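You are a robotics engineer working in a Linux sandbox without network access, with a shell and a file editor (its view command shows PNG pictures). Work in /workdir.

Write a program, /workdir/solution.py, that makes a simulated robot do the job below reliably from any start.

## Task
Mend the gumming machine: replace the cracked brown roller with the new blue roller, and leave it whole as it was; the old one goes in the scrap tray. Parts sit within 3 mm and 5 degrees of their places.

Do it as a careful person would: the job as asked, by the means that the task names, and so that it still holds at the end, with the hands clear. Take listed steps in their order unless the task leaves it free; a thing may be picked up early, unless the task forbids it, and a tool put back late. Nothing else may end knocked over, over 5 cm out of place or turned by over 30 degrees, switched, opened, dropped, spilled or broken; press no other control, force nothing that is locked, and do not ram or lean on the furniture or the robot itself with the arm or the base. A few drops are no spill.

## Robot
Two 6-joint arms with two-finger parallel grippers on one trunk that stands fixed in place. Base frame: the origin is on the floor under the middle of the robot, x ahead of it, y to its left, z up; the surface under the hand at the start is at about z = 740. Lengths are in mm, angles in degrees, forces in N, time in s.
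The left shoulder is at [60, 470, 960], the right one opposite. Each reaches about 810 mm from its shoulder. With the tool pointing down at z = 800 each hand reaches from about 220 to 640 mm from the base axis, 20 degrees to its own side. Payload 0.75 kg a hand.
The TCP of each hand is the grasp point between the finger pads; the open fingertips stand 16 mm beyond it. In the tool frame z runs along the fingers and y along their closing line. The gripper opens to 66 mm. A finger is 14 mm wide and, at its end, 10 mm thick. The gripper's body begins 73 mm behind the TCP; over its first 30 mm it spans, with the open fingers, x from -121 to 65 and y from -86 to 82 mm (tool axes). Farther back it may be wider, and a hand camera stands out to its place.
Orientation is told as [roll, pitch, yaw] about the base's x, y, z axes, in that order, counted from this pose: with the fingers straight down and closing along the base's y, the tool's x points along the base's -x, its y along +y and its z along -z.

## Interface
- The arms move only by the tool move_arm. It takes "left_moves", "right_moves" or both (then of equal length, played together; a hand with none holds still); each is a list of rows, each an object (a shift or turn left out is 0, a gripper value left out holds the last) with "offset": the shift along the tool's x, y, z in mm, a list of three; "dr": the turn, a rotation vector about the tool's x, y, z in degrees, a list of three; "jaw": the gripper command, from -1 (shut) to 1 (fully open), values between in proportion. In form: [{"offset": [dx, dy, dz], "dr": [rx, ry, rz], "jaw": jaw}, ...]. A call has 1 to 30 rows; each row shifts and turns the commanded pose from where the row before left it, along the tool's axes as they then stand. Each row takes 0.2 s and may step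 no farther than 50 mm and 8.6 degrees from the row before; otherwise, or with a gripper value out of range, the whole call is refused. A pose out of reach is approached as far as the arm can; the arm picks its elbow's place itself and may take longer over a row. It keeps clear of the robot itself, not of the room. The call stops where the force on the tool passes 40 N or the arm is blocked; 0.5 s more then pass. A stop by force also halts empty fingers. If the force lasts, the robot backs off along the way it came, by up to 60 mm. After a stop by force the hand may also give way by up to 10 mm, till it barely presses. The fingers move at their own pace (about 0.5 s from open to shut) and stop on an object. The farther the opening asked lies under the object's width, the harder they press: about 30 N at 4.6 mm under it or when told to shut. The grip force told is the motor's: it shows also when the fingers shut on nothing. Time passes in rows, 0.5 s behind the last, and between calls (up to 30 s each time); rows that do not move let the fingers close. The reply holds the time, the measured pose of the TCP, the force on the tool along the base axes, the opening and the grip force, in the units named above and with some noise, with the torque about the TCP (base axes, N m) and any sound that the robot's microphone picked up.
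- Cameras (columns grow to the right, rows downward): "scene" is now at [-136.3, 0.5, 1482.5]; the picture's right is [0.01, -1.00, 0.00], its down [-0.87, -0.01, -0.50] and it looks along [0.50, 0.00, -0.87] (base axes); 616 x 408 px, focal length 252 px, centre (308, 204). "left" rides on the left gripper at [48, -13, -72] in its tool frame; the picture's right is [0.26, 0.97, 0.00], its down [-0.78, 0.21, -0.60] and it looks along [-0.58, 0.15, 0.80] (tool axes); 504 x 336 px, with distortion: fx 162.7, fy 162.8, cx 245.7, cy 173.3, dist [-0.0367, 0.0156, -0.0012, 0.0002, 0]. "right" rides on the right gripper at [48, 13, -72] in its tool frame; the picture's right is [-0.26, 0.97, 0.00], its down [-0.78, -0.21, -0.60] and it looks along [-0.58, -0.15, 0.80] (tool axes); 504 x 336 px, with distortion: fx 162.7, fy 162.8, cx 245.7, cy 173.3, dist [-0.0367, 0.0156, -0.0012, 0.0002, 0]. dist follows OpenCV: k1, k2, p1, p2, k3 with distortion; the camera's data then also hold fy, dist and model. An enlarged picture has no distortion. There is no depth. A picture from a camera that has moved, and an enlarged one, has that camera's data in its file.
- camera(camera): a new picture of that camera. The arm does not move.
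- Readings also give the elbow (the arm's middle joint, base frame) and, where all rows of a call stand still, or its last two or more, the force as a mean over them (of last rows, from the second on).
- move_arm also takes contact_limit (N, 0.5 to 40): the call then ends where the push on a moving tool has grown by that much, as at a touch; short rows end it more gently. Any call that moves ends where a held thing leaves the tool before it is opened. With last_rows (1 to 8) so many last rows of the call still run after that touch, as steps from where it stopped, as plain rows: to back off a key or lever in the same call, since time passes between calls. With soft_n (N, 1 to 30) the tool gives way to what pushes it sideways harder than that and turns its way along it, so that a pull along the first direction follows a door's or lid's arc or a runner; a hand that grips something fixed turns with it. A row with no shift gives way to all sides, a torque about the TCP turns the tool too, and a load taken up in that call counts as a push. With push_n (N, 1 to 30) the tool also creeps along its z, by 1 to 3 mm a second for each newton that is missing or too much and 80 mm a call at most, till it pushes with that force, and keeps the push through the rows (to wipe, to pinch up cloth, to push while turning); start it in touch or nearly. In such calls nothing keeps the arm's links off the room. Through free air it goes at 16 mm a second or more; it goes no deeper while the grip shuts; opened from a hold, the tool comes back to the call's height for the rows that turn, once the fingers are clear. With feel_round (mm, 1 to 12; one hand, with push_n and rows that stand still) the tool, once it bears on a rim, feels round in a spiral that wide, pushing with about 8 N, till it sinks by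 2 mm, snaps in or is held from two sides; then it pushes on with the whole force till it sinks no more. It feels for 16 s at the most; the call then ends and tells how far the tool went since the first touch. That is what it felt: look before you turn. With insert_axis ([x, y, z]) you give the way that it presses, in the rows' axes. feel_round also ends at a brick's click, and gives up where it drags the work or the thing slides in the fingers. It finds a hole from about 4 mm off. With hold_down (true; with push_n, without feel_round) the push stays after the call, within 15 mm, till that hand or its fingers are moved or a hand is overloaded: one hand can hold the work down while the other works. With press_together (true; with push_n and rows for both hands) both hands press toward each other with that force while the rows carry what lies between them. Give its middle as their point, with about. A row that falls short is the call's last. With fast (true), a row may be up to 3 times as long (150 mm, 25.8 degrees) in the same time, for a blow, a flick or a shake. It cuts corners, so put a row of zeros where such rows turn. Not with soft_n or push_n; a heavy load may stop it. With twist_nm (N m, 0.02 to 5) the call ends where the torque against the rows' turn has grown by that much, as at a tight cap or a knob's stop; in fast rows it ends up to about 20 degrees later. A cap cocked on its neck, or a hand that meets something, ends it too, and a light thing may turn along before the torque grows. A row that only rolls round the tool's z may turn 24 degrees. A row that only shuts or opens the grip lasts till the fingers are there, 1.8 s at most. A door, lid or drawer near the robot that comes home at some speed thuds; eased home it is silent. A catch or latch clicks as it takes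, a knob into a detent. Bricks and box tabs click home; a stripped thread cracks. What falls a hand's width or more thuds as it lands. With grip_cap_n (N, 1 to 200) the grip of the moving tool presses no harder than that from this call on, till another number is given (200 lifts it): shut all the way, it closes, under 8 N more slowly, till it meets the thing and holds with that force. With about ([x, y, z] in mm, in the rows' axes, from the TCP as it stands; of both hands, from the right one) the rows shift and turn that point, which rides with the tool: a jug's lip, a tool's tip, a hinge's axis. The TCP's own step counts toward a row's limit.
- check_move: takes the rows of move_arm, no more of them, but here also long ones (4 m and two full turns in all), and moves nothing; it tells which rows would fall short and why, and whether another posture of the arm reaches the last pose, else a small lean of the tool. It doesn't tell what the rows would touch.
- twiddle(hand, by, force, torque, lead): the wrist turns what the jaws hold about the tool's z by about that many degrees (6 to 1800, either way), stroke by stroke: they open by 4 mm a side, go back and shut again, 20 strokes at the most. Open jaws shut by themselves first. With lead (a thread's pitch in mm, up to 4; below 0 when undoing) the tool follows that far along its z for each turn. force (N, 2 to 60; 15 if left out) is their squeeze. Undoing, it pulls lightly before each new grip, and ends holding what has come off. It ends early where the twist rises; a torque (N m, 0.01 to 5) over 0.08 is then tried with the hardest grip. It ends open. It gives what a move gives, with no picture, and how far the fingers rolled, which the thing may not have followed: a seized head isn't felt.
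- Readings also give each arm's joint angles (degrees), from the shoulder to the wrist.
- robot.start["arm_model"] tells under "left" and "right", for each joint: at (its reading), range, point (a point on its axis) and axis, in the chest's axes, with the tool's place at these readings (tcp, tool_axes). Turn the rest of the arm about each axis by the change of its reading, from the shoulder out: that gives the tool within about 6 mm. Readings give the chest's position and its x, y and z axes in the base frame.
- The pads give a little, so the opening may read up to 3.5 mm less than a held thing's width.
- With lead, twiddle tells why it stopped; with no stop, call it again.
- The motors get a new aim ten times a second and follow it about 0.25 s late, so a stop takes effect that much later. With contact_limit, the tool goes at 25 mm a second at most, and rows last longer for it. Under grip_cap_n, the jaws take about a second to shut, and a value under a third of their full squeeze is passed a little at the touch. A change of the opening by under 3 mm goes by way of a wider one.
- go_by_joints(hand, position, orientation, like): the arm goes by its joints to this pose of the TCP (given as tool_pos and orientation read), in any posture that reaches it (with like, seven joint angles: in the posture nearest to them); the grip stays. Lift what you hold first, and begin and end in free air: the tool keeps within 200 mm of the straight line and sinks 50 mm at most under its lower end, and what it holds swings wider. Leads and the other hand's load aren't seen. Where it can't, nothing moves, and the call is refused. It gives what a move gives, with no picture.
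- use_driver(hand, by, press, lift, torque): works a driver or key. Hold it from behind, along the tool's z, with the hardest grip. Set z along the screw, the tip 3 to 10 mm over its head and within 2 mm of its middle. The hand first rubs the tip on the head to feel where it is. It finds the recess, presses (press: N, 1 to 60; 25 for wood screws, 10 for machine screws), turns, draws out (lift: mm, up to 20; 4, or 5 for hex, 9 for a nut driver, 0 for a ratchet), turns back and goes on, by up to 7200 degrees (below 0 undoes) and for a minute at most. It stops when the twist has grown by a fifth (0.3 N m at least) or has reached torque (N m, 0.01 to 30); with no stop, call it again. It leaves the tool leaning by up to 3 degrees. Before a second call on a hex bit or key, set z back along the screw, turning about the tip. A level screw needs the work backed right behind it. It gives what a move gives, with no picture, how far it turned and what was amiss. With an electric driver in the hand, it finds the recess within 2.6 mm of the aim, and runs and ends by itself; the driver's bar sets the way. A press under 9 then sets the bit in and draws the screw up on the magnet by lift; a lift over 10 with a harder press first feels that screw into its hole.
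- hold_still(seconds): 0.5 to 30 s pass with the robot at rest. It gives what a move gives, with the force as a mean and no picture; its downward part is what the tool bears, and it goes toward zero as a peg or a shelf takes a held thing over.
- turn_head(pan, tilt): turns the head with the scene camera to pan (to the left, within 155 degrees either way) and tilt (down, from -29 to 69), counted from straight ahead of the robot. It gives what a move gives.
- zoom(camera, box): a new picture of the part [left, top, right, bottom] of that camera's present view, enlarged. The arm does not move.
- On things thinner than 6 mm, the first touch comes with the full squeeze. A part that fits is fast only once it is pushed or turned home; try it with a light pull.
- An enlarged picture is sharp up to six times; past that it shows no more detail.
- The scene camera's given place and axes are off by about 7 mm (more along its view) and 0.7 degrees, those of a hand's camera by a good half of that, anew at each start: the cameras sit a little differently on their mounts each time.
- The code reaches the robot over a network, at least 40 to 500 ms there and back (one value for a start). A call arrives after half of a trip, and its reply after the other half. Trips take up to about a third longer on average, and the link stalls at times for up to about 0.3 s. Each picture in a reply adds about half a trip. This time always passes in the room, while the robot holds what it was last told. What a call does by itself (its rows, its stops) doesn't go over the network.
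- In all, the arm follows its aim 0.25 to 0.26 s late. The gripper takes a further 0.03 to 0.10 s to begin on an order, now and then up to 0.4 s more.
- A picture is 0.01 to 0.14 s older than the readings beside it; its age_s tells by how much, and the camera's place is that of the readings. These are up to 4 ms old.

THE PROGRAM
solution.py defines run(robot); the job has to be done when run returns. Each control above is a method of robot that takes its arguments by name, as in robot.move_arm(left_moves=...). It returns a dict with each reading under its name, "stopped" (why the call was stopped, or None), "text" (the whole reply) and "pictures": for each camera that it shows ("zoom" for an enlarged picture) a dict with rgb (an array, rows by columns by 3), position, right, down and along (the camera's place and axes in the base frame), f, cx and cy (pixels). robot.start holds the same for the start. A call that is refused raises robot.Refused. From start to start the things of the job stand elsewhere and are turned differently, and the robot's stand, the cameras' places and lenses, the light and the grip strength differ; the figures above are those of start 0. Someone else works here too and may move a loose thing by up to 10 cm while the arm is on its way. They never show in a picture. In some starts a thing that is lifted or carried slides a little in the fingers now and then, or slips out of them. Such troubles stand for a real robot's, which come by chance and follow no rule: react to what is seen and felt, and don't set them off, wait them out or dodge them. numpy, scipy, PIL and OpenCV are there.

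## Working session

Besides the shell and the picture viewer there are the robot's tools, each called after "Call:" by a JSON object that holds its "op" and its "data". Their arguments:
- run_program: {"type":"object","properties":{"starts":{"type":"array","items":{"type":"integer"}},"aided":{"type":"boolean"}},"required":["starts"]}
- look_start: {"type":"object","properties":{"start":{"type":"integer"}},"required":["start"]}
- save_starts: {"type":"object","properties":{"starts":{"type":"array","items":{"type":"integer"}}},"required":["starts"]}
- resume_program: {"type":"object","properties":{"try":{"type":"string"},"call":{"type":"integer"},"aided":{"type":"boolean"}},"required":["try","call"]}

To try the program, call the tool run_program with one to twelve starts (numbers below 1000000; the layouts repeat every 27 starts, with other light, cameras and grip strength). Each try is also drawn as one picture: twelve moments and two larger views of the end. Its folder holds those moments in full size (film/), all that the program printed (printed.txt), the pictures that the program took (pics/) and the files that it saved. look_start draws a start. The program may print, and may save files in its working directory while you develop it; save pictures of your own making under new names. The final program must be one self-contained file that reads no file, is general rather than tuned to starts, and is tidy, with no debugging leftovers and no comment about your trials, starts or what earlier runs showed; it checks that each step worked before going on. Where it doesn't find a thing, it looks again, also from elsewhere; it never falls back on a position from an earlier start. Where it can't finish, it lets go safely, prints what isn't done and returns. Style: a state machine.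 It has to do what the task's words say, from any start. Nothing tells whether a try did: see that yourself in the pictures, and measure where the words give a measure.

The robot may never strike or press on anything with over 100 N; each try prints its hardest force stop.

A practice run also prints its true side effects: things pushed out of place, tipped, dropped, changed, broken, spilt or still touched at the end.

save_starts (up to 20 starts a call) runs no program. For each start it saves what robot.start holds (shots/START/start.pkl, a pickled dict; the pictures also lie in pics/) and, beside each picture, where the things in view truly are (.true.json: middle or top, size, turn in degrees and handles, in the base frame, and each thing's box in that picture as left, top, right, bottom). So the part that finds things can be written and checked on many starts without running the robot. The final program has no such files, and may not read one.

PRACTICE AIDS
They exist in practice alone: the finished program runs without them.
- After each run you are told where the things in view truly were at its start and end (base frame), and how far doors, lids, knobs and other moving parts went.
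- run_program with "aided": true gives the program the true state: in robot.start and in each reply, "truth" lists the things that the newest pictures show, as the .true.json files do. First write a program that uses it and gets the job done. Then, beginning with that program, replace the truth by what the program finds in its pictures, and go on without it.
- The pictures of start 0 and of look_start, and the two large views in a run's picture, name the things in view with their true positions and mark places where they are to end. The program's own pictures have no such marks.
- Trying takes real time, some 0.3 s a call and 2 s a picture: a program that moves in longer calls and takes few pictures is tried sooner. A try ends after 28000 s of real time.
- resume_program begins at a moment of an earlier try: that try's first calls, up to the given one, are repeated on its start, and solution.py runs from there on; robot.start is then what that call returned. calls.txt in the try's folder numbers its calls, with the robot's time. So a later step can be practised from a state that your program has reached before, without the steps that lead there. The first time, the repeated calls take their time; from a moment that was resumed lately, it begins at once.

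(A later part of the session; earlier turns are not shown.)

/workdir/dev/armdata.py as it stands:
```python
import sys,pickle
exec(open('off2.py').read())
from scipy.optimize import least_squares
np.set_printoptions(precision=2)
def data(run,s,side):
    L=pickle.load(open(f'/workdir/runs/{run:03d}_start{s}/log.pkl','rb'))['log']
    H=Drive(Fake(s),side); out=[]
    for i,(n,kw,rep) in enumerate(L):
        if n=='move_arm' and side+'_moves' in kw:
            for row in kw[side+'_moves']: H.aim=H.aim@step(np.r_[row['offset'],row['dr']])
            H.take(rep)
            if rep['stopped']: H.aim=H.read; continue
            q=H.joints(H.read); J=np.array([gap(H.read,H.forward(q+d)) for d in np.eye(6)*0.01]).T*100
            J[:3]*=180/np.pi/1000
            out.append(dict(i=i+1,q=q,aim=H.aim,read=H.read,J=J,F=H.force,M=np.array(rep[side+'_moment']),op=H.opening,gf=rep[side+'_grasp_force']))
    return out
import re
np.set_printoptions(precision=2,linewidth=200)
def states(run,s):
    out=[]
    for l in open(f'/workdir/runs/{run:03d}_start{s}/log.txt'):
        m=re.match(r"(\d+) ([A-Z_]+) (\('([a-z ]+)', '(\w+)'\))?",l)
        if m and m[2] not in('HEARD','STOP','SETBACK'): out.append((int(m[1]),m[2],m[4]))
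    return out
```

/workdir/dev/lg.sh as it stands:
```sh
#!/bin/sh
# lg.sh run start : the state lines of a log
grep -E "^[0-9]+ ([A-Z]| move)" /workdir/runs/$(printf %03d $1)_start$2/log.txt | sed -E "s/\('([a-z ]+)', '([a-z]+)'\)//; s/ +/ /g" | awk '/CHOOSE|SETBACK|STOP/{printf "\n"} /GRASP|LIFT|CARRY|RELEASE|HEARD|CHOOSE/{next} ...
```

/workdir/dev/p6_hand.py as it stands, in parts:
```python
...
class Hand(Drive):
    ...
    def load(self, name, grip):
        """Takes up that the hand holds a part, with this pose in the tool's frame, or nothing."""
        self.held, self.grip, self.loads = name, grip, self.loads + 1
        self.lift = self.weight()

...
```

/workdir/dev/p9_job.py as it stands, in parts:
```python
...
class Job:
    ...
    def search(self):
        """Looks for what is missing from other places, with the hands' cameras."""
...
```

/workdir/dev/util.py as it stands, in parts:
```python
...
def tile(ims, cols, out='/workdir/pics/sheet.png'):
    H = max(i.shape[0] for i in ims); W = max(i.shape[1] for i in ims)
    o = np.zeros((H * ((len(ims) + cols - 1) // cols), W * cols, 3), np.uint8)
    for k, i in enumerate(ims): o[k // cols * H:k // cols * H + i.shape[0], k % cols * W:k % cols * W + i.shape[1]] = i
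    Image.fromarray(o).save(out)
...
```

View /workdir/pics/s1.png

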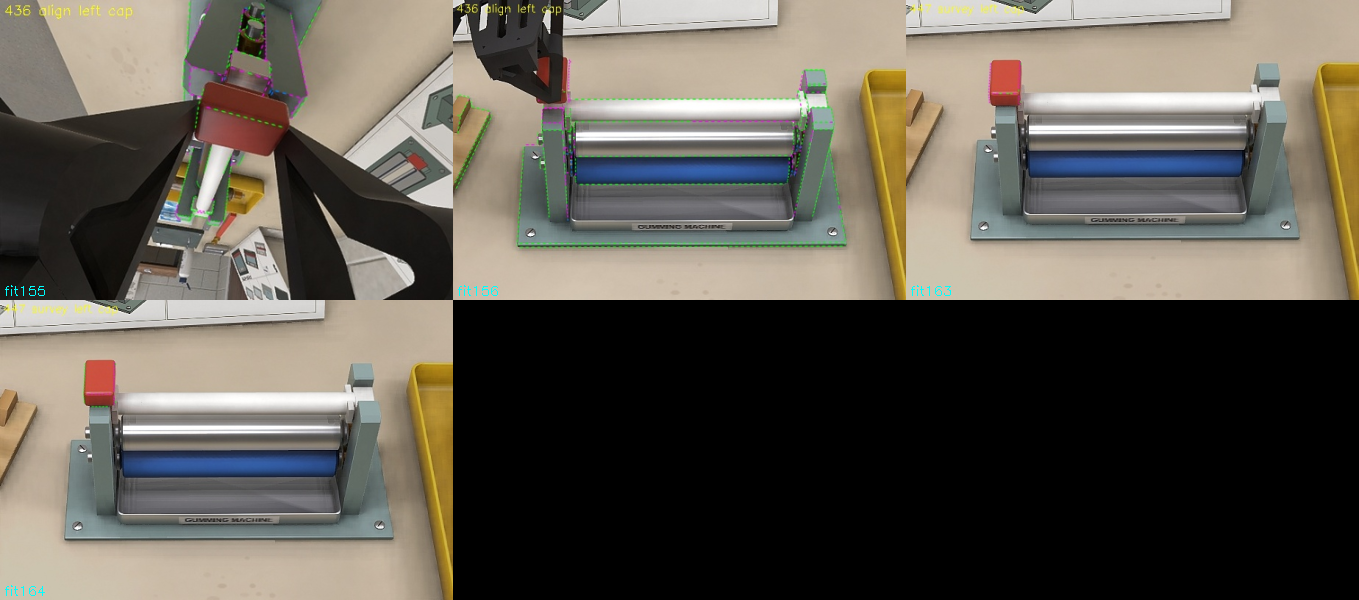

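```bash
cd /workdir/dev; for s in 0 1 2 3 4 5 6 7; do echo "== $s"; awk '/CARRY|ALIGN|INSERT|REACH|SURVEY|LAY/{st=$2} /HEARD snap/{print "   snap"} /INSERT.*cap/{print last} / fit .* cap sc/{last=$0}' ../runs/018_start$s/log.txt | sed -E 's/mac0.* x \[/ x[/' | cut -c1-170; done
```

```text
== 0
556   fit [249, 250] left cap sc 0.71 lef0.53/66  x[ 0.3  0.3 -0.3  0.3  0.1 -0.   0.   0.1 -0.1 -1.1  0.   0. ] err[-0.6 -0.2 -1.2 -5.4] 1.9s
572   fit [253, 254] left cap sc 0.71 lef0.53/66  x[ 0.1 -0.  -0.3  0.1  0.2 -0.1 -0.  -0.3  0.1  0.4 -0.  -0. ] err[-0.5 -0.7 -0.7 -0.4] 2.0s
590   fit [257, 258] left cap sc 0.71 lef0.53/66  x[ 0.   0.1 -0.1  0.2  0.1 -0.1  0.   0.1 -0.   0.1  0.   0. ] err[-0.7 -0.5 -1.3  1. ] 2.0s
604   fit [261, 262] left cap sc 0.71 lef0.54/66  x[ 0.1 -0.   0.3  0.2  0.  -0.1 -0.  -0.2  0.1  0.3 -0.   0. ] err[ 0.1 -0.5 -1.5  0.2] 2.0s
619   fit [265, 266] left cap sc 0.71 lef0.53/66  x[ 0.1  0.  -0.2  0.1  0.1  0.  -0.1 -0.1  0.1  0.2  0.  -0. ] err[-0.4 -0.8 -1.2  1.2] 2.0s
== 1
506   fit [181, 182] left cap sc 0.73 lef0.57/41  x[ 0.1  0.1  0.1 -0.   0.  -0.   0.   0.1  0.1  0.1  0.  -0. ] err[ 0.5  0.4  1.4 -0. ] 2.3s
   snap
549   fit [211, 212] right cap sc 0.74 rig0.43/33  x[ 0.1  0.1 -0.1 -0.   0.  -0.1  0.1 -0.2  0.6  0.9 -0.1 -0. ] err[ 0.4 -0.8  1.7  0.1] 2.5s
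   snap
== 2
436   fit [161, 162] left cap sc 0.70 lef0.47/31  x[ 0.1 -0.7  0.1  0.1  0.  -0.   0.2  2.7  2.2  1.8 -0.2 -0. ] err[0.6 0.5 1.5 0. ] 2.7s
   snap
== 3
461   fit [180, 181] left cap sc 0.73 lef0.53/43  x[ 0.7 -0.1  0.   0.3 -0.4 -0.2  0.  -0.1 -0.1  1.3 -0.  -0. ] err[-0.3  0.2 -0.2  0.1] 1.9s
   snap
503   fit [194, 195] right cap sc 0.72 rig0.54/51  x[-0.1 -0.1 -0.6 -0.1  0.1  0.2  0.  -0.4  0.4  0.2 -0.   0.1] err[-0.1 -0.7  1.5  0.3] 2.3s
   snap
== 4
547   fit [189, 190] left cap sc 0.77 lef0.56/47  x[ 0.5  0.2  0.1 -0.1 -0.1  0.1 -0.   0.  -0.1 -0.1 -0.   0. ] err[-0.5  1.3 -2.4  0. ] 2.0s
586   fit [193, 194] left cap sc 0.77 lef0.62/47  x[-0.2 -0.1 -0.1 -0.2  0.1  0.   0.  -0.1  0.  -0.3  0.  -0. ] err[-0.1  1.1 -1.9 -0. ] 2.2s
632   fit [199, 200] left cap sc 0.77 lef0.62/47  x[-0.2  0.2  0.1 -0.1 -0.  -0.   0.  -0.   0.  -0.   0.   0. ] err[ 0.3  0.5 -2.2  0.3] 2.1s
681   fit [207, 208] left cap sc 0.76 lef0.52/56  x[ 0.1 -0.1  0.  -0.1 -0.1 -0.  -0.  -0.  -0.  -0.   0.   0. ] err[-0.4  1.6 -1.6 -0.2] 2.1s
727   fit [213, 214] left cap sc 0.77 lef0.56/54  x[-0.4  0.1  0.1 -0.1 -0.1  0.  -0.   0.  -0.   0.1  0.   0. ] err[-0.6  1.  -2.2 -0.2] 2.0s
841   fit [246, 247] left cap sc 0.71 lef0.56/25  x[ 0.3 -0.1 -0.2 -0.  -0.   0.1 -0.   0.1  0.   0.1 -0.   0. ] err[ 0.3 -0.6  0.7  0.1] 2.2s
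   snap
887   fit [262, 263] right cap sc 0.72 rig0.71/43  x[-0.1  0.2  0.2 -0.   0.1  0.  -0.   0.   0.1  0.2 -0.   0.1] err[ 0.3  0.3 -1.2  0. ] 2.6s
   snap
== 5
486   fit [172, 173] left cap sc 0.71 lef0.56/39  x[ 0.  -0.  -0.1 -0.1  0.  -0.  -0.  -0.3  0.4 -0.  -0.  -0. ] err[-0.1  1.   0.2 -0.1] 2.1s
   snap
528   fit [192, 193] right cap sc 0.68 rig0.59/39  x[ 0.3  0.5  0.2  0.  -0.2  0.3  0.  -0.5  0.4 -0.5  0.  -0. ] err[ 0.3 -2.2  2.8  0.2] 2.3s
571   fit [198, 199] right cap sc 0.66 rig0.60/39  x[-0.   0.2  0.1 -0.1 -0.   0.2  0.1 -0.4  0.3 -0.3  0.  -0.1] err[ 0.7 -3.   3.4 -0. ] 2.4s
   snap
== 6
477   fit [163, 164] left cap sc 0.70 lef0.67/43  x[ 0.2 -0.   0.1 -0.2  0.   0.1 -0.   0.1  0.1 -0.   0.  -0. ] err[0.2 0.6 1.3 0. ] 1.9s
   snap
517   fit [179, 180] right cap sc 0.71 rig0.66/34  x[ 0.1  0.  -0.2  0.1 -0.1  0.1  0.1  0.  -0.   0.1 -0.1  0.1] err[-0.2  0.5 -0.7  0.3] 2.3s
   snap
== 7
476   fit [173, 174] left cap sc 0.71 lef0.54/41  x[ 0.2  0.1 -0.1  0.  -0.1  0.1  0.  -0.1 -0.1  0.1 -0.   0. ] err[0.  1.2 2.5 0.3] 2.2s
   snap
517   fit [189, 190] right cap sc 0.79 rig0.52/43  x[ 0.   0.3  0.  -0.  -0.   0.1  0.2 -0.6  0.2 -1.8  0.  -0.1] err[-0.2 -0.4  0.4  0.1] 2.5s
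   snap
```

```bash
cd /workdir/dev; python - <<'E'
import cv2,numpy as np
from util import tile
ims=[]
for f,b in (('018_start2/fit155',(170,60,370,210)),('018_start5/fit192',(130,60,330,210)),('018_start0/fit249',(130,60,330,210)),('018_start2/fit164',(90,70,190,145)),('018_start5/fit201',(440,70,540,145)),('018_start0/fit024',(200,130,400,280))):
    im=cv2.imread(f'../runs/{f}.jpg')[...,::-1]; print(im.shape)
    ims.append(cv2.resize(im[b[1]:b[3],b[0]:b[2]],(520,390),interpolation=cv2.INTER_CUBIC))
tile(ims,3)
E
```

```text
(332, 504, 3)
(332, 504, 3)
(332, 504, 3)
(408, 616, 3)
(408, 616, 3)
(408, 616, 3)
```

View /workdir/pics/sheet.png

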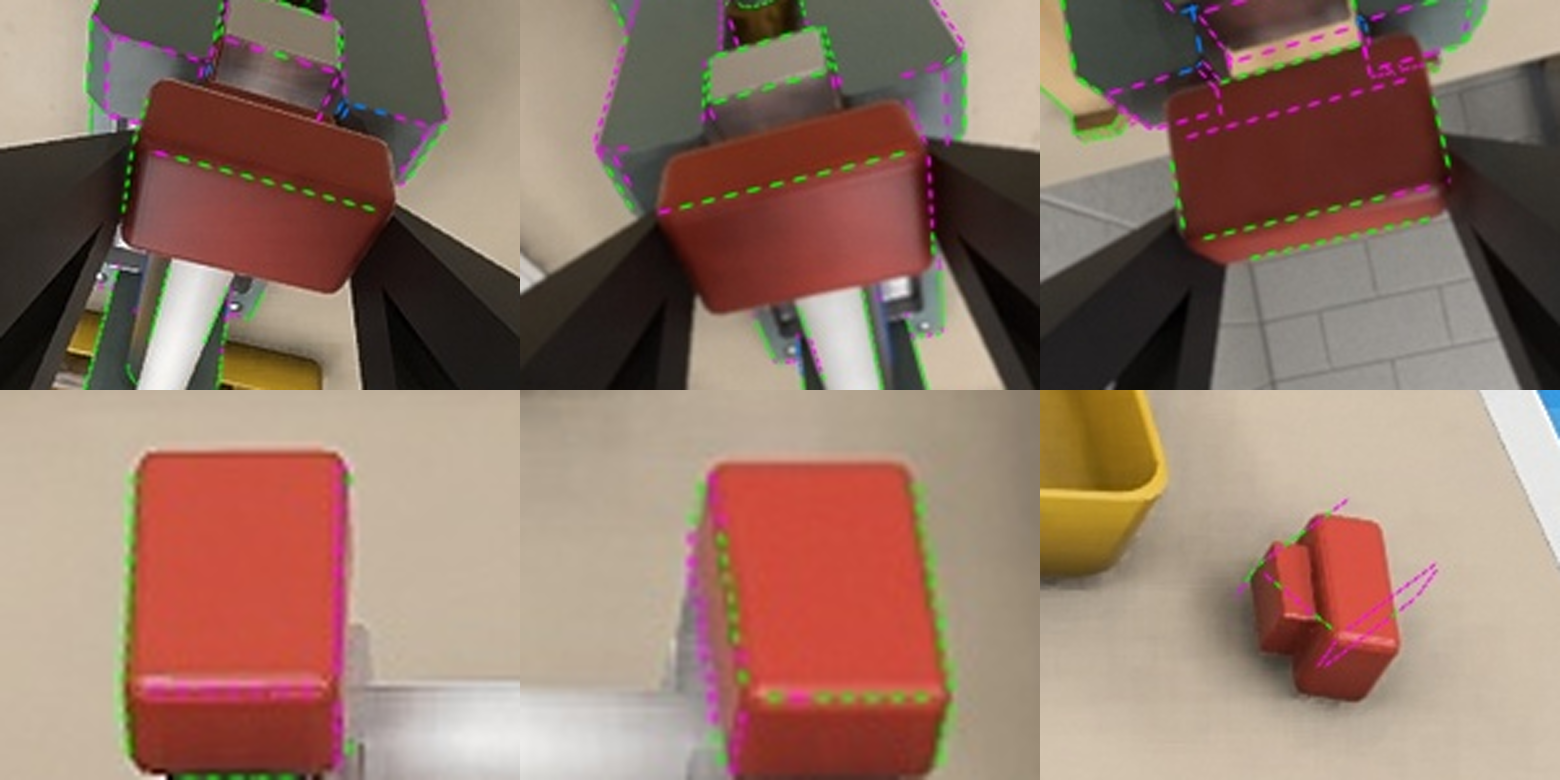

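```bash
cd /workdir/dev; python - <<'E'
import pickle,numpy as np
np.set_printoptions(precision=1,suppress=True,linewidth=200)
L=pickle.load(open('../runs/018_start0/log.pkl','rb'))['log']
for i in range(37,50):
    n,kw,r=L[i]
    t=[x for x in r.get('truth',[]) if x['name']=='keeper cap']
    print(i+1,n,np.array(r['right_tool_pos']),np.array(r['right_orientation']),np.array(r['right_joint angles']),np.array(r['right_ft_force']),np.array(r['right_moment'])*10,r.get('heard'),[x['centre'] for x in t])
s=pickle.load(open('../shots/0/start.pkl','rb')); print([ (j['range']) for j in s['arm_model']['right']['joints']] if 'joints' in s['arm_model']['right'] else s['arm_model']['right'])
E
ls ../runs/018_start0/film; grep -n "^4[0-9]" ../runs/018_start0/calls.txt | cut -c1-120 | head -10
```

```text
38 move_arm [ 406.1 -442.7  929.8] [ -4.2 -43.5  63.7] [ -18.1   -1.5    0.   130.    55.5   54.2 -115.4] [ 5.5 -0.5 -1.9] [ 0.2  0.  -1.5] None [[412.0, -438.0, 919.0], [552.0, -260.0, 874.0]]
39 move_arm [ 404.4 -443.5  818.9] [ -2.5 -42.7  63.2] [ -18.2   17.3    0.   134.    71.2   44.5 -140.7] [0.2 0.  2.7] [0.9 0.6 0. ] None [[413.0, -439.0, 809.0], [552.0, -260.0, 874.0]]
00_0s.png
01_37s.png
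02_94s.png
03_144s.png
04_211s.png
05_305s.png
06_428s.png
07_596s.png
08_824s.png
09_965s.png
10_1128s.png
11_1305s.png
40:40 103.3 s zoom
41:41 105.3 s zoom
42:42 107.9 s move_arm
43:43 109.2 s move_arm
44:44 110.6 s move_arm
45:45 112.1 s move_arm
46:46 113.4 s move_arm
47:47 114.8 s move_arm
48:48 116.2 s move_arm
49:49 117.6 s move_armTraceback (most recent call last):
  File "<stdin>", line 7, in <module>
KeyError: 'right_tool_pos'
```

```bash
cd /workdir/dev; python - <<'E'
import pickle,numpy as np
np.set_printoptions(precision=1,suppress=True,linewidth=200)
L=pickle.load(open('../runs/018_start0/log.pkl','rb'))['log']
for i in range(37,50):
    n,kw,r=L[i]
    if n!='move_arm': continue
    t=[x for x in r.get('truth',[]) if x['name']=='keeper cap']
    print(i+1,np.array(r['right_tool_pos']),np.array(r['right_joint angles']),np.array(r['right_ft_force']),np.array(r['right_moment'])*10,r.get('heard'),[x['centre'] for x in t][:1])
s=pickle.load(open('../shots/0/start.pkl','rb')); m=s['arm_model']['right']; print(str(m)[:1200])
print([ (t['name'],t['centre'],t.get('size')) for t in L[36][2]['truth']])
E
```

```text
38 [ 406.1 -442.7  929.8] [ -18.1   -1.5    0.   130.    55.5   54.2 -115.4] [ 5.5 -0.5 -1.9] [ 0.2  0.  -1.5] None [[412.0, -438.0, 919.0]]
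39 [ 404.4 -443.5  818.9] [ -18.2   17.3    0.   134.    71.2   44.5 -140.7] [0.2 0.  2.7] [0.9 0.6 0. ] None [[413.0, -439.0, 809.0]]
42 [ 413.1 -438.9  787.9] [ -17.3   24.5    0.   132.9   79.8   43.1 -151.8] [-11.5  -1.6  31.1] [ 2.5  2.3 -0.4] None [[422.0, -435.0, 779.0]]
43 [ 413.6 -439.   787.9] [ -17.3   24.5    0.   132.8   80.    43.2 -151.9] [-7.8  2.3 28. ] [ 2.9  0.5 -0.6] None [[423.0, -435.0, 779.0]]
44 [ 414.  -439.4  788. ] [ -17.3   24.6    0.   132.7   79.8   43.2 -151.6] [-7.2  2.3 28.6] [3.7 0.3 0.1] None [[423.0, -435.0, 779.0]]
45 [ 414.4 -439.8  787.5] [ -17.4   24.7    0.   132.5   79.5   43.2 -151.3] [-6.7  3.2 32.6] [ 3.2  0.3 -0.4] None [[424.0, -435.0, 778.0]]
46 [ 410.2 -444.4  788.8] [ -17.3   23.3    0.   132.2   74.5   42.  -146.8] [1.2 3.  4.7] [ 3.1 -1.  -0.4] None [[419.0, -440.0, 779.0]]
47 [ 409.3 -444.9  788.7] [ -17.3   23.1    0.   133.    76.2   41.4 -147.8] [6.  0.2 7.6] [ 3.8  0.3 -0.1] None [[418.0, -441.0, 779.0]]
48 [ 409.3 -445.   788.7] [ -17.3   23.     0.   133.    76.    41.3 -147.8] [-2.8  1.1 10.3] [ 2.  -0.2 -0.6] None [[418.0, -441.0, 779.0]]
49 [ 408.5 -447.1  785.3] [ -17.3   23.3    0.   133.    75.7   40.4 -147.8] [0.  0.1 1.9] [ 1.3 -0.2 -0.2] None [[403.0, -466.0, 752.0]]
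50 [ 406.4 -449.   815.4] [ -17.3   16.8    0.   133.4   68.3   41.5 -139.2] [ 3.9 -1.  -4.5] [-1.3 -0.2 -0.4] None [[403.0, -466.0, 752.0]]
{'at': [26.59, -6.83, 0.0, 99.22, 0.0, 88.74, 26.38], 'range': [[-175.0, 175.0], [-104.0, 70.0], [0.0, 0.0], [2.0, 178.0], [-175.0, 175.0], [-105.0, 126.0], [-175.0, 175.0]], 'point': [[60.0, -470.0, -48.1], [60.0, -470.0, 0.0], [60.0, -470.0, 0.0], [81.0, -459.5, 305.0], [259.7, -370.1, 296.6], [349.0, -325.4, 292.4], [347.2, -326.3, 187.7]], 'axis': [[0.0, 0.0, 1.0], [-0.4475, 0.8943, 0.0], [0.0, 0.0, 0.0], [-0.4475, 0.8943, 0.0], [0.8935, 0.4471, -0.0417], [-0.4475, 0.8943, 0.0], [-0.0177, -0.0088, -0.9998]], 'slides': [False, False, False, False, False, False, False], 'tcp': [345.5, -327.1, 92.7], 'tool_axes': [[-0.9999, -0.0028, 0.0169], [-0.0029, 1.0, -0.0088], [-0.0169, -0.0088, -0.9998]]}Traceback (most recent call last):
  File "<stdin>", line 10, in <module>
KeyError: 'centre'
```

```bash
cd /workdir/dev; cat > a34.py <<'E'
import pickle,sys,re,numpy as np
run,start,a,b=map(int,sys.argv[1:5]); what=sys.argv[5]
d=f'../runs/{run:03d}_start{start}'
L=pickle.load(open(d+'/log.pkl','rb'))['log']
M=[np.array(t['centre'])-[0,0,79] for r in L[:12] for t in r[2].get('truth',[]) if t['name']=='steel roller'][0]
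for line in open(d+'/log.txt'):
    w=line.split()
    if not w or not w[0].isdigit() or not a<=int(w[0])<=b or w[1] in('pose',) or w[1]=='nudge' and len(sys.argv)<7: continue
    if w[1] in('creep','nudge'):
        p=np.array(re.search(r'\[(.*?)\]',line).group(1).split(),float)
        ts=[t for t in L[int(w[0])-1][2].get('truth',[]) if what in t['name'] and 'centre' in t]
        t=min(ts,key=lambda t:np.linalg.norm(t['centre']-M-p)) if ts else None
        print(re.sub(' +',' ',line.strip()), 'TRUE', (t['centre']-M).round(1) if t else '', t['yaw'] if t else '', t.get('tilt','') if t else '')
    elif w[1]!='fit': print(line.strip()[:150])
E
python a34.py 18 0 556 624 cap; ./lg.sh 18 4 | cut -c1-250
```

```text
556 INSERT ('left cap', 'right')
557 creep [ -0.2 106. 141.6] miss [ 0. 0.9 -0.5 0.5 0.8 0.1] F [8.2 4.2 5. ] lift 0.1 op 36.9 TRUE [  0. 105. 143.] 96.0 96
558 creep [ 0.4 106.3 141.6] miss [0.5 1.1 2.8 0.8 0.4 0. ] F [5.2 2.7 5.3] lift 0.4 op 36.9 TRUE [  1. 106. 143.] 92.0 96
559 creep [ 0.7 106.2 141.5] miss [ 0.7 0.9 2.8 1. 0.3 -0.1] F [5.1 4.2 5.7] lift -0.7 op 36.9 TRUE [  1. 106. 143.] 91.0 97
560 creep [ 0.9 106. 141.5] miss [ 0.9 0.8 2.8 1. 0.2 -0.2] F [5.9 1.9 6.9] lift -1.7 op 36.9 TRUE [  1. 105. 143.] 90.0 97
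561 creep [ -0.7 105.9 146.9] miss [-1.5 0. -0.6 0.3 0.5 0.6] F [-9.4 -5. 0.6] lift 0.1 op 36.9 TRUE [  0. 105. 148.] 94.0 96
562 creep [ -0.2 106.9 148.2] miss [0.5 0.9 0. 0.8 0.5 0.4] F [-1. -0.5 1. ] lift 0.0 op 36.9 TRUE [  0. 106. 149.] 94.0 96
564 ALIGN ('left cap', 'right')
572 INSERT ('left cap', 'right')
573 creep [ 1.3 104.7 142.3] miss [ 1.3 -0.3 0. -0.2 0.1 -0.2] F [1.7 0.4 1.5] lift 0.1 op 36.9 TRUE [  2. 104. 143.] 89.0 95
574 creep [ 1.7 104.5 141.5] miss [ 1.7 -0.8 2. 0.7 0.1 -0.3] F [7. 2.4 4.7] lift 0.2 op 36.9 TRUE [  2. 104. 143.] 89.0 96
575 creep [ 1.8 104.4 141.4] miss [ 1.8 -0.8 2.8 0.4 0.3 -0.8] F [1.3 0.1 7. ] lift -0.5 op 36.9 TRUE [  2. 104. 143.] 91.0 95
576 creep [ 1.8 104.3 141.3] miss [ 1.8 -0.8 2.8 0.2 0.1 -0.9] F [7.5 3.3 6.7] lift -1.5 op 36.9 TRUE [  2. 104. 143.] 88.0 95
577 creep [ -0.1 103.1 142.2] miss [-1.6 -1.1 -5.1 -0.5 0.1 -0.2] F [-7.2 -3.8 -1.6] lift 0.1 op 36.9 TRUE [  0. 103. 143.] 89.0 94
578 creep [ -0.7 103.5 144.3] miss [-0.5 0.1 -3.7 -0.5 0.1 0. ] F [ 0.9 -0.1 -3.7] lift 1.9 op 36.9 TRUE [  0. 103. 145.] 90.0 95
579 creep [ -0.1 105. 150. ] miss [ 0.5 1.4 2. 0.1 -0.1 0. ] F [ 5.5 2.5 -2.9] lift 3.1 op 36.9 TRUE [  0. 105. 151.] 87.0 95
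581 ALIGN ('left cap', 'right')
590 INSERT ('left cap', 'right')
591 creep [ -1.2 105.1 141.2] miss [-1.1 0.2 -1.6 -0.2 0.2 -0.2] F [5.2 1.8 2.3] lift 0.1 op 36.9 TRUE [ -1. 104. 143.] 89.0 95
592 creep [ -0.6 105.7 141.2] miss [-0.6 0.6 2.6 0.4 0. -0.2] F [4.7 1.4 4.9] lift 0.9 op 36.9 TRUE [ -1. 105. 143.] 87.0 96
593 creep [ 0.3 106.1 141.2] miss [ 0.2 0.8 2.6 0.9 0.1 -0.7] F [7. 1.6 6.7] lift -0.1 op 36.9 TRUE [  0. 105. 143.] 88.0 96
594 creep [ 0.5 106.1 141.3] miss [ 0.4 0.8 2.7 0.9 0. -0.7] F [7.1 2.8 4.9] lift -1.0 op 36.9 TRUE [  1. 105. 143.] 87.0 96
595 creep [ 0.4 105.9 141.2] miss [ 0.3 0.6 2.6 0.8 -0.1 -0.8] F [1.9 0.4 7. ] lift -2.0 op 36.9 TRUE [  0. 105. 143.] 87.0 96
596 creep [ -0.1 105.7 147.5] miss [-0.4 0. 0.3 0.3 0.2 0. ] F [-9.6 -5. 0.7] lift 0.1 op 36.9 TRUE [  0. 105. 149.] 90.0 96
598 ALIGN ('left cap', 'right')
604 INSERT ('left cap', 'right')
605 creep [ -0.4 103.8 142.3] miss [-0.3 -1.1 -0. -0.4 0.1 0.2] F [-8.7 -4.1 1.2] lift 0.1 op 36.9 TRUE [  0. 104. 143.] 89.0 95
606 creep [ 0.6 104.4 141.5] miss [ 0.5 -0.8 2.1 0.6 0. -0.1] F [6.6 1.9 4.3] lift 0.2 op 36.9 TRUE [  1. 104. 143.] 88.0 96
607 creep [ 0.9 104.6 141.4] miss [ 0.8 -0.5 2.9 0.2 0.1 -0.5] F [2.6 0.2 4.9] lift -0.5 op 36.9 TRUE [  1. 104. 143.] 88.0 95
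608 creep [ 0.9 104.8 141.6] miss [ 0.8 -0.4 3. 0.6 -0.1 -0.3] F [0.6 0.5 5.4] lift -1.6 op 36.9 TRUE [  1. 104. 143.] 86.0 96
609 creep [ 0. 104.1 146.5] miss [-0.7 -0.5 -1.1 -0. 0.3 0.3] F [-9.2 -4.6 -1.5] lift 0.1 op 36.9 TRUE [  0. 104. 147.] 91.0 95
610 creep [ -0.9 103.8 146.8] miss [-0.8 -0.3 -1.2 -0. 0.5 0.4] F [ 0.7 0.3 -3.2] lift 0.3 op 36.9 TRUE [ -1. 104. 148.] 94.0 95
611 creep [ -2.1 104.1 147.5] miss [-1.1 0.3 -0.5 -0. 0.6 0.7] F [-1. -0.5 -1.4] lift 0.4 op 36.9 TRUE [ -2. 104. 149.] 96.0 95
613 ALIGN ('left cap', 'right')
619 INSERT ('left cap', 'right')
620 creep [ -0.2 105.3 141.7] miss [-0.1 0.2 -0.3 0.3 0.3 0.2] F [-5.8 -3.1 1.4] lift 0.1 op 36.9 TRUE [  0. 105. 143.] 91.0 95
621 creep [ 0.2 105.7 141.6] miss [0.2 0.5 2.8 0.7 0.1 0.2] F [3.9 0.8 3.6] lift 0.3 op 36.9 TRUE [  0. 105. 143.] 88.0 96
622 creep [ 0.5 105.8 141.6] miss [ 0.5 0.4 2.8 1.1 0.1 -0.1] F [7.3 2.5 6.9] lift -0.7 op 36.9 TRUE [  1. 105. 143.] 89.0 96
623 creep [ 0.5 105.7 141.6] miss [ 0.5 0.3 2.9 1.1 0.1 -0.2] F [-1. -1.1 5.4] lift -1.8 op 36.9 TRUE [  1. 105. 143.] 89.0 96
624 creep [ -1. 105.5 147.2] miss [-1.3 0. -0.4 0.4 0.5 0.7] F [-7.9 -3.2 0. ] lift 0.1 op 36.9 TRUE [ -1. 105. 148.] 93.0 96
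624 SETBACK the left cap doesn't go in
624 RECOVER ('left cap', 'right')
0 PREPARE | 6 CALIBRATE | 14 SURVEY | 
18 move left cap left cost 3.4 take [ 0. 110.1 149.6 90.5 0. -16. ] put [ 0. 185.1 27.6 90. -0.1 -16. ] 10.4s| 18 REACH | 41 LAY | 53 SURVEY | 
55 move right cap right cost 0.9 take [ -0. -103.1 150.7 90.5 -0. 8. ] put [-130. -43.1 28.7 90. 0.1 8. ] 1.7s| 55 REACH | 77 LAY | 87 SURVEY | 
89 move pipe right cost 4.7 take [ -0. -10.1 123.2 90.5 -0. 8. ] put [ -98.3 -205. 19.2 100. -1.3 7.9] 1.6s| 89 REACH | 116 LAY | 127 SURVEY | 
129 move steel roller left cost 7.2 take [ -2.6 -0.7 84.8 -89.5 23. -16. ] put [-29.4 324.4 31.8 105.7 -4.1 15.4] 1.2s| 129 REACH | 
160 SETBACK the steel roller doesn't come free| 160 RECOVER | 173 SURVEY | 
175 move steel roller left cost 10.5 take [-117. 276.9 198.2 -58.2 30.3 -3.2] put [-29.3 324.2 31.4 105.7 -4.1 15.4] 5.4s| 180 LAY | 195 SURVEY | 
197 move brown roller right cost 1.7 take [-0. 1.9 51.7 90.5 -0. 8. ] put [ 101.8 -268.2 27.7 1.5 8. 0.1] 0.1s| 197 REACH | 242 LAY | 256 SURVEY | 
259 move blue roller left cost 7.9 take [ -98.8 86.8 22.6 -101.6 3.3 15.6] put [-93. 275.2 34.6 -74.4 -4.1 15.4] 6.2s| 259 REACH | 284 LAY | 296 SURVEY | 
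298 move blue roller left cost 5.4 take [-104.5 317.7 31.6 105.7 -5.9 22.2] put [ -0.3 -11.6 47.5 -89.5 11. -23. ] 0.1s| 298 REACH | 319 ALIGN | 336 INSERT | 371 SURVEY | 
374 move steel roller left cost 8.2 take [-29.8 331.8 32.1 105.6 -5.8 22.2] put [ -1.4 -11.6 85.4 -89.5 11. -23. ] 0.2s| 374 REACH | 396 ALIGN | 409 INSERT | 438 SURVEY | 
441 move pipe right cost 2.4 take [ -99. -201.6 19.2 100.5 -1.4 7.9] put [ -0. -10.1 123.2 90.5 -0. 8. ] 0.3s| 441 REACH | 463 ALIGN | 479 INSERT | 496 SURVEY | 
499 move left cap left cost 1.6 take [ 2.8 183.5 27.6 90.5 -0. -16. ] put [ 0. 110.1 149.6 90.5 0. -16. ] 0.1s| 499 REACH | 525 ALIGN | 547 INSERT | 577 ALIGN | 586 INSERT | 616 ALIGN | 632 INSERT | 661 ALIGN | 681 INSERT | 713 ALIGN | 727 INSERT | 
755 SETBACK the left cap doesn't go in| 755 RECOVER | 762 SURVEY | 
764 move left cap left cost 1.2 take [-119.3 281.5 195.2 90.1 0.3 -13.9] put [-127.6 33.4 27.4 60. -6.7 -11.3] 0.3s| 768 LAY | 778 SURVEY | 
782 move left cap left cost 0.8 take [-129.3 26.2 28.7 -120.4 -4.1 -6.9] put [ 0. 103.1 150.7 -89.5 -0. -8. ] 0.1s| 782 REACH | 803 ALIGN | 841 INSERT | 850 SURVEY | 
853 move right cap right cost 0.8 take [-128. -42.7 27.7 90. 0. 0. ] put [ -0. -102. 149.7 90.5 0. 0. ] 0.1s| 853 REACH | 873 ALIGN | 887 INSERT | 897 SURVEY | 
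```

```bash
cd /workdir/dev; python a34.py 18 4 547 616 cap | awk 'NR<8 || (NR>26 && NR<40)'; python a34.py 18 4 841 850 cap;  python a34.py 18 5 528 535 cap; python a34.py 18 5 571 575 cap; python a34.py 18 4 140 162 steel
```

```text
547 INSERT ('left cap', 'left')
548 creep [ -1.4 105.1 140.4] miss [-1.1 0.1 -1.1 -0.2 0.7 -0.2] F [ 2.9 -3.7 2.6] lift 0.1 op 37.0 TRUE [  0. 105. 142.] -90.0 2
549 creep [ -0.5 104.9 136.8] miss [-0.3 -0. -1.7 -0.4 0.3 -0.3] F [ 2.9 -2.2 2. ] lift 0.7 op 37.0 TRUE [  0. 105. 139.] -90.0 2
550 creep [ -0.8 105.2 133.6] miss [-0.3 0.3 -0.1 -0.2 0.2 -0.3] F [ 0.8 -0.7 3. ] lift 0.1 op 37.0 TRUE [  0. 105. 136.] -90.0 2
551 creep [ -0.4 104.6 132.9] miss [ 0.1 -0.4 2.2 -0.6 -0.2 -0.1] F [ 3.7 -2.4 8.2] lift 0.3 op 37.0 TRUE [  0. 104. 135.] -90.0 1
552 creep [ -0.6 104.7 132.2] miss [-0.2 0.2 2.4 -0.9 -0.4 0. ] F [ 4.2 -2.8 10.6] lift -0.5 op 37.0 TRUE [  0. 105. 134.] -90.0 1
553 creep [ -0.6 104.8 132.2] miss [-0.1 0.2 3.1 -1. -0.5 -0. ] F [-2.2 3.3 10. ] lift -1.3 op 37.0 TRUE [  0. 105. 134.] -90.0 1
573 creep [ -1.3 105.7 134.1] miss [-0.9 0.1 -3.4 -0.3 0.4 0.2] F [-5.3 4.3 -1.4] lift 0.1 op 37.0 TRUE [  0. 105. 136.] -90.0 2
574 creep [ -1.4 105.9 136.7] miss [ 0. 0.1 -3.4 -0.1 0.5 0.1] F [-4.9 5.5 -2.3] lift 1.2 op 37.0 TRUE [  0. 105. 139.] -90.0 2
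575 creep [ 0.8 103.8 150.8] miss [ 1.9 -1.7 8.1 -1.1 -0.6 0.3] F [ 6.5 -6.1 -1.9] lift 2.3 op 37.0 TRUE [  2. 104. 153.] -90.0 1
577 ALIGN ('left cap', 'left')
586 INSERT ('left cap', 'left')
587 creep [ 0.6 102.9 141.2] miss [ 0.6 -2.1 0. 0. 0.1 -0.1] F [ 0.6 -0.3 1.6] lift 0.1 op 37.0 TRUE [  2. 102. 143.] -90.0 2
588 creep [ 0.3 104.6 138.7] miss [ 0.2 -0.5 0.2 0.5 0.1 -0.1] F [0.2 0.8 1.8] lift 0.2 op 37.0 TRUE [  1. 104. 141.] -90.0 3
589 creep [ -0.5 104.8 133.1] miss [-0.9 0.2 -2.6 0.5 0.1 0. ] F [ 3.2 -3.2 5.5] lift 0.1 op 37.0 TRUE [  0. 105. 135.] -90.0 3
590 creep [ -0.4 104.6 132.9] miss [-0. -0.2 2.8 0.4 -0. 0.1] F [ 2.3 -1.5 7.5] lift 1.3 op 37.0 TRUE [  0. 104. 135.] -90.0 3
591 creep [ -0.5 104.5 132.6] miss [-0.2 -0. 2.7 0.1 -0.3 -0.1] F [1.7 0.2 6.8] lift 0.3 op 37.0 TRUE [  0. 104. 135.] -90.0 2
592 creep [ -0.4 104.8 132.2] miss [-0. 0.3 2.6 0. -0.5 0. ] F [ 3.8 -2.1 9.8] lift -0.7 op 37.0 TRUE [  0. 104. 134.] -90.0 2
593 creep [ -0.2 104.6 132.1] miss [ 0.1 -0.2 2.9 0. -0.6 0.1] F [-0.6 2.2 12.1] lift -1.6 op 37.0 TRUE [  0. 104. 134.] -90.0 2
594 creep [ -0.2 104.5 132.1] miss [-0. 0. 3. -0.1 -0.6 0.1] F [-2.6 4.5 12.9] lift -2.7 op 37.0 TRUE [  0. 104. 134.] -90.0 2
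841 INSERT ('left cap', 'left')
842 creep [ 0. 105. 140.3] miss [ 0.1 0. -1.5 0. -0.1 0.1] F [ 9. -8.5 0.5] lift 0.1 op 36.8 TRUE [ -1. 106. 140.] -90.0 3
843 creep [ 0.5 105.9 137.7] miss [ 0.5 0.9 -0.8 0. -0.1 0.2] F [-0.4 1.6 0.5] lift 0.8 op 36.8 TRUE [  0. 107. 137.] -90.0 3
844 creep [ 0.3 106. 136.4] miss [-0.3 0.5 1.7 0. -0. 0.1] F [ 0.7 -0.8 1.9] lift 0.1 op 36.8 TRUE [  0. 108. 136.] -90.0 3
845 creep [ 0.9 103.9 135. ] miss [ 0.6 -1.4 1.6 -0.6 -0.3 -0. ] F [ 6.3 -6.2 8. ] lift -0.5 op 36.8 TRUE [  0. 105. 135.] -90.0 4
846 creep [ 0.9 103.9 135.1] miss [ 0.4 -0.4 3. -0.7 -0.4 0. ] F [-1.4 0.3 8.1] lift -1.0 op 36.8 TRUE [  0. 105. 135.] -90.0 4
847 HEARD snap
847 creep [ 1. 103.8 134.2] miss [ 0.5 -0.5 2.1 -0.8 -0.4 -0.1] F [-3.6 3.6 8.5] lift -2.1 op 37.1 TRUE [  0. 105. 134.] -90.0 2
847 RELEASE ('left cap', 'left')
850 SURVEY
528 INSERT ('right cap', 'right')
529 creep [ -0. -104.5 140.8] miss [-0.1 0.5 0. -0. -0.6 0. ] F [6.3 4.6 0.5] lift 0.1 op 36.8 TRUE [  -1. -103.  138.] -90.0 4
530 creep [ 0. -104.6 138.9] miss [-0.1 0.4 0.4 -0. -0.6 -0.1] F [-1.4 -0.9 2. ] lift 0.2 op 36.8 TRUE [  -1. -103.  136.] -90.0 4
531 creep [ 0.7 -104.2 139. ] miss [ 0.7 0.4 3.1 0. -0.7 -0.2] F [-1.2 -1.1 5. ] lift 0.1 op 36.8 TRUE [   0. -102.  136.] -90.0 5
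532 creep [ 1. -104.1 138. ] miss [ 0.4 0.4 2. 0.1 -0.8 -0.3] F [4.5 3. 9.4] lift -1.0 op 36.8 TRUE [   0. -102.  135.] -90.0 5
533 creep [ 1. -104. 138.] miss [ 0.3 0.5 3. 0.2 -0.7 -0.6] F [ 0.2 -1.8 10.6] lift -1.7 op 36.8 TRUE [   0. -102.  135.] -91.0 5
534 creep [ 1. -103.6 137.9] miss [ 0.3 0.8 2.9 0.3 -0.8 -0.2] F [ 2.4 1.5 12.8] lift -2.8 op 36.8 TRUE [   0. -102.  135.] -90.0 5
535 creep [ 1. -103.5 137.9] miss [ 0.3 0.8 3. 0.4 -0.9 -0.3] F [-0.6 -1.5 12.4] lift -3.8 op 36.8 TRUE [   0. -102.  135.] -90.0 5
571 INSERT ('right cap', 'right')
572 creep [ 1.4 -106.4 139.2] miss [ 1.4 -1.3 -2.1 -0.3 0.1 -0.3] F [-0.4 -0.8 4.5] lift 0.1 op 36.9 TRUE [   0. -105.  135.] -90.0 2
573 creep [ 1.4 -106.3 138.8] miss [ 0.9 -0.8 2.6 0. 0.2 0. ] F [-4.9 -3.5 8.2] lift 0.1 op 36.9 TRUE [   0. -104.  135.] -90.0 2
574 HEARD snap
574 creep [ 1.4 -107.1 137.8] miss [ 0.9 -1.5 2. -0.1 0.4 0.2] F [-6.7 -4.4 8.8] lift -0.8 op 36.9 TRUE [   0. -105.  134.] -90.0 2
574 RELEASE ('right cap', 'right')
141 creep [-2.5 -2.5 88.3] miss [ 0. -1.7 3.5 -0.6 -0.9 0.3] F [-3.2 4.3 1.9] lift 0.0 op 49.9 TRUE [ 0.  0. 79.] -90.0 0
142 creep [-3.3 -0.9 83.6] miss [-0.7 -0.1 -1.2 -0.3 -0.7 0.5] F [-2.9 3. 2.1] lift -1.2 op 49.9 TRUE [ 0.  0. 79.] -90.0 0
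143 LIFT ('steel roller', 'left')
144 creep [ 0.5 -0. 79.4] miss [-0.2 0. -5.7 0.1 -0. 0. ] F [ 3.5 -6.4 -7.7] lift 4.5 op 29.2 TRUE [ 0.  0. 79.] -90.0 11
145 creep [ 0.7 -0.4 81.6] miss [ 0.2 -0.4 -3.8 0.1 -0. 0.1] F [-1.4 1.6 -8.3] lift 6.5 op 29.2 TRUE [ 1.  0. 81.] -90.0 12
146 creep [ 0.5 -1.2 84. ] miss [-0.2 -0.8 -3.6 0.1 -0.1 0.1] F [-2. 0.5 -9.7] lift 7.8 op 29.2 TRUE [ 1. -1. 83.] -90.0 12
147 creep [ 0.8 -1.2 86.7] miss [ 0.2 0. -3.4 0.5 -0.3 -0.1] F [ 2.2 -6.6 -12. ] lift 9.0 op 29.2 TRUE [ 1. -1. 86.] -90.0 12
148 creep [ 0.8 -1.1 88. ] miss [-0. 0. -4.8 0.6 -0.3 0. ] F [ 4.6 -9.1 -9.9] lift 10.1 op 29.2 TRUE [ 1. -1. 87.] -90.0 12
149 creep [ 0.6 -1.2 89.6] miss [-0.2 -0.1 -4.6 0.7 -0.3 0. ] F [ 2.1 -3.8 -12.2] lift 11.7 op 29.2 TRUE [ 1. -1. 89.] -90.0 12
150 creep [ 0.7 -1.2 93. ] miss [-0. -0.1 -2.7 1.1 -0.2 -0. ] F [ -5.3 5.8 -13.4] lift 13.3 op 29.4 TRUE [ 1. -1. 92.] -90.0 12
151 creep [ 0.5 -1.3 94.6] miss [-0.3 -0.1 -4.6 1.1 -0.3 0.2] F [ -1.9 1.9 -14.2] lift 14.0 op 29.5 TRUE [ 1. -1. 93.] -90.0 12
152 creep [ 0.4 -1.5 95.7] miss [-0.2 -0.2 -5.1 1.2 -0.3 0.2] F [ -1.2 0.8 -13.8] lift 15.6 op 29.6 TRUE [ 1. -1. 94.] -90.0 12
153 creep [ 0.6 -1.6 96.4] miss [ 0. -0.2 -5.5 1.3 -0.4 0.2] F [ 1.3 -5.1 -15.3] lift 17.3 op 29.6 TRUE [ 1. -1. 95.] -90.0 12
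154 creep [ 1.9 -2.1 100.7] miss [ 1.2 -0.8 -2. 1.3 -0.5 0.4] F [ -3.2 2.8 -16.4] lift 19.2 op 30.0 TRUE [ 2. -1. 99.] -91.0 13
155 creep [ 1.9 -2.5 103.9] miss [-0. -1.1 -2.8 1.3 0.2 -0.7] F [ -1.4 3.5 -14.8] lift 13.8 op 30.0 TRUE [  2.  -1. 103.] -91.0 13
156 creep [ 2.1 -2.9 102.6] miss [ 0.1 -1.5 -7.4 0.9 0.2 -0.3] F [ 10.9 -19.8 -11.9] lift 14.6 op 30.0 TRUE [  2.  -1. 101.] -91.0 13
157 creep [ 2.1 -3. 102.2] miss [-0.1 -1.5 -6.5 1. -0.1 -0.3] F [ 11.4 -21.1 -13.3] lift 17.1 op 30.0 TRUE [  2.  -1. 101.] -91.0 13
158 creep [ 1.6 -3.2 105.6] miss [-0.7 -1.8 -2.8 1. -0.1 0.1] F [ -1.4 0.6 -16.7] lift 19.4 op 30.9 TRUE [  2.  -1. 104.] -91.0 14
159 creep [ 1.7 -4.5 106.7] miss [ 0. -3.1 -5. 0.9 -0.5 0.2] F [ 11.9 -21.1 -13.6] lift 20.3 op 31.4 TRUE [  2.  -1. 106.] -91.0 16
160 creep [ 1.5 -4.8 106.4] miss [-0.2 -3.3 -6.2 0.7 0. -0.6] F [ 4.8 -9. -19.2] lift 22.0 op 30.3 TRUE [  2.  -1. 105.] -91.0 15
160 SETBACK the steel roller doesn't come free
160 RECOVER ('steel roller', 'left')
162 creep [ -0.2 -5. 113.3] miss [-1.2 -0.4 1.2 0.6 0.4 -0.3] F [-13.3 18. -5. ] lift 4.5 op 29.9 TRUE [  0.  -1. 113.] -90.0 16
```

```bash
cd /workdir/dev; cat a33.py; cat > a35.py <<'E'
import pickle,sys,numpy as np
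from off import *
run,start,a,b=map(int,sys.argv[1:5]); side=sys.argv[5]
E
cat off.py | head -40; cat off2.py | head -60
```

```text
exec(open('armdata.py').read())
run,s,side,lo,hi=int(sys.argv[1]),int(sys.argv[2]),sys.argv[3],int(sys.argv[4]),int(sys.argv[5])
D=data(run,s,side); st=states(run,s); Kn=Kinematics(side)
np.set_printoptions(precision=1,linewidth=200,formatter={'float':lambda x:'%5.1f'%x})
for a,d in zip(D,D[1:]):
    if lo<=d['i']<=hi:
        S=[x for x in st if x[0]<d['i']][-1]
        print(d['i'],S[1][:3],d['q'][1:3].round().astype(int),'dq',np.clip(d['q']-a['q'],-9,9),'e',Kn.joints(d['aim'])-d['q'],d['F'])
import sys,time,pickle; sys.path.insert(0,'/workdir/dev')
from util import *
for f in ('p1_geometry','p2_shapes','p3_models','p4_vision','p5_arm','bundle'): exec(open(f'/workdir/dev/{f}.py').read())
np.set_printoptions(precision=1,suppress=True,linewidth=170)
def bench(p,M,C=None):
    v=View(p,'c',1); g=np.array([(x,y,0) for x in range(-150,151,8) for y in range(-180,251,8) if abs(x)>62 or abs(y)>145])
    px=v.pixels(apply(inv(v.told if C is None else C)@M,g)); c=sample(v.rgb,px[v.inside(px)]); c=c[c.mean(1)>110]
    return np.median(c,0) if len(c)>10 else np.array([200,185,165.])
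def wire(im,v,C,T,shape,col=(0,255,0),up=1):
    for s in shape.solids:
        for a,b,r,n1,n2,cr in s.edges:
            p=(v.pixels(apply(inv(C)@T,np.array([a,b])))+.5)*up-.5
            if np.abs(p).max()<5000: cv2.line(im,tuple((p[0]*16).astype(int)),tuple((p[1]*16).astype(int)),col,1,cv2.LINE_AA,4)
import sys,pickle,glob,numpy as np,cv2
from util import *
for f in ('p1_geometry','p2_shapes','p3_models','p4_vision','p5_arm','p6_hand','p7_world','p8_plan'): exec(open(f'/workdir/dev/{f}.py').read(),globals())
np.set_printoptions(precision=1,suppress=True,linewidth=200)
class Fake:
    def __init__(s,start): s.start=pickle.load(open(f'/workdir/shots/{start%27}/start.pkl','rb')); s.queue=[]
    def zoom(s,**k): return {'pictures':{'zoom':s.queue.pop(0)}}
def world_of(run,start):
    "World with machine found, from the first pictures of a run"
    P=pics(run,start); r=Fake(start); hands={s:Hand(r,s) for s in ('left','right')}
    for h in hands.values(): h.read=pose((240,-h.sign*470,1060),POINTING_DOWN)
    W=World(r,hands); i=[k for k,p in enumerate(P) if 'scene' in p['file']][-1]
    W.lens=View(P[i],'scene',1); r.queue=P[i+1:i+3]
    assert W.find_machine()
    return W,P
def view_of(W,p,cam='scene'): return View(p,cam,W.bench_colour(cam,p))
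```

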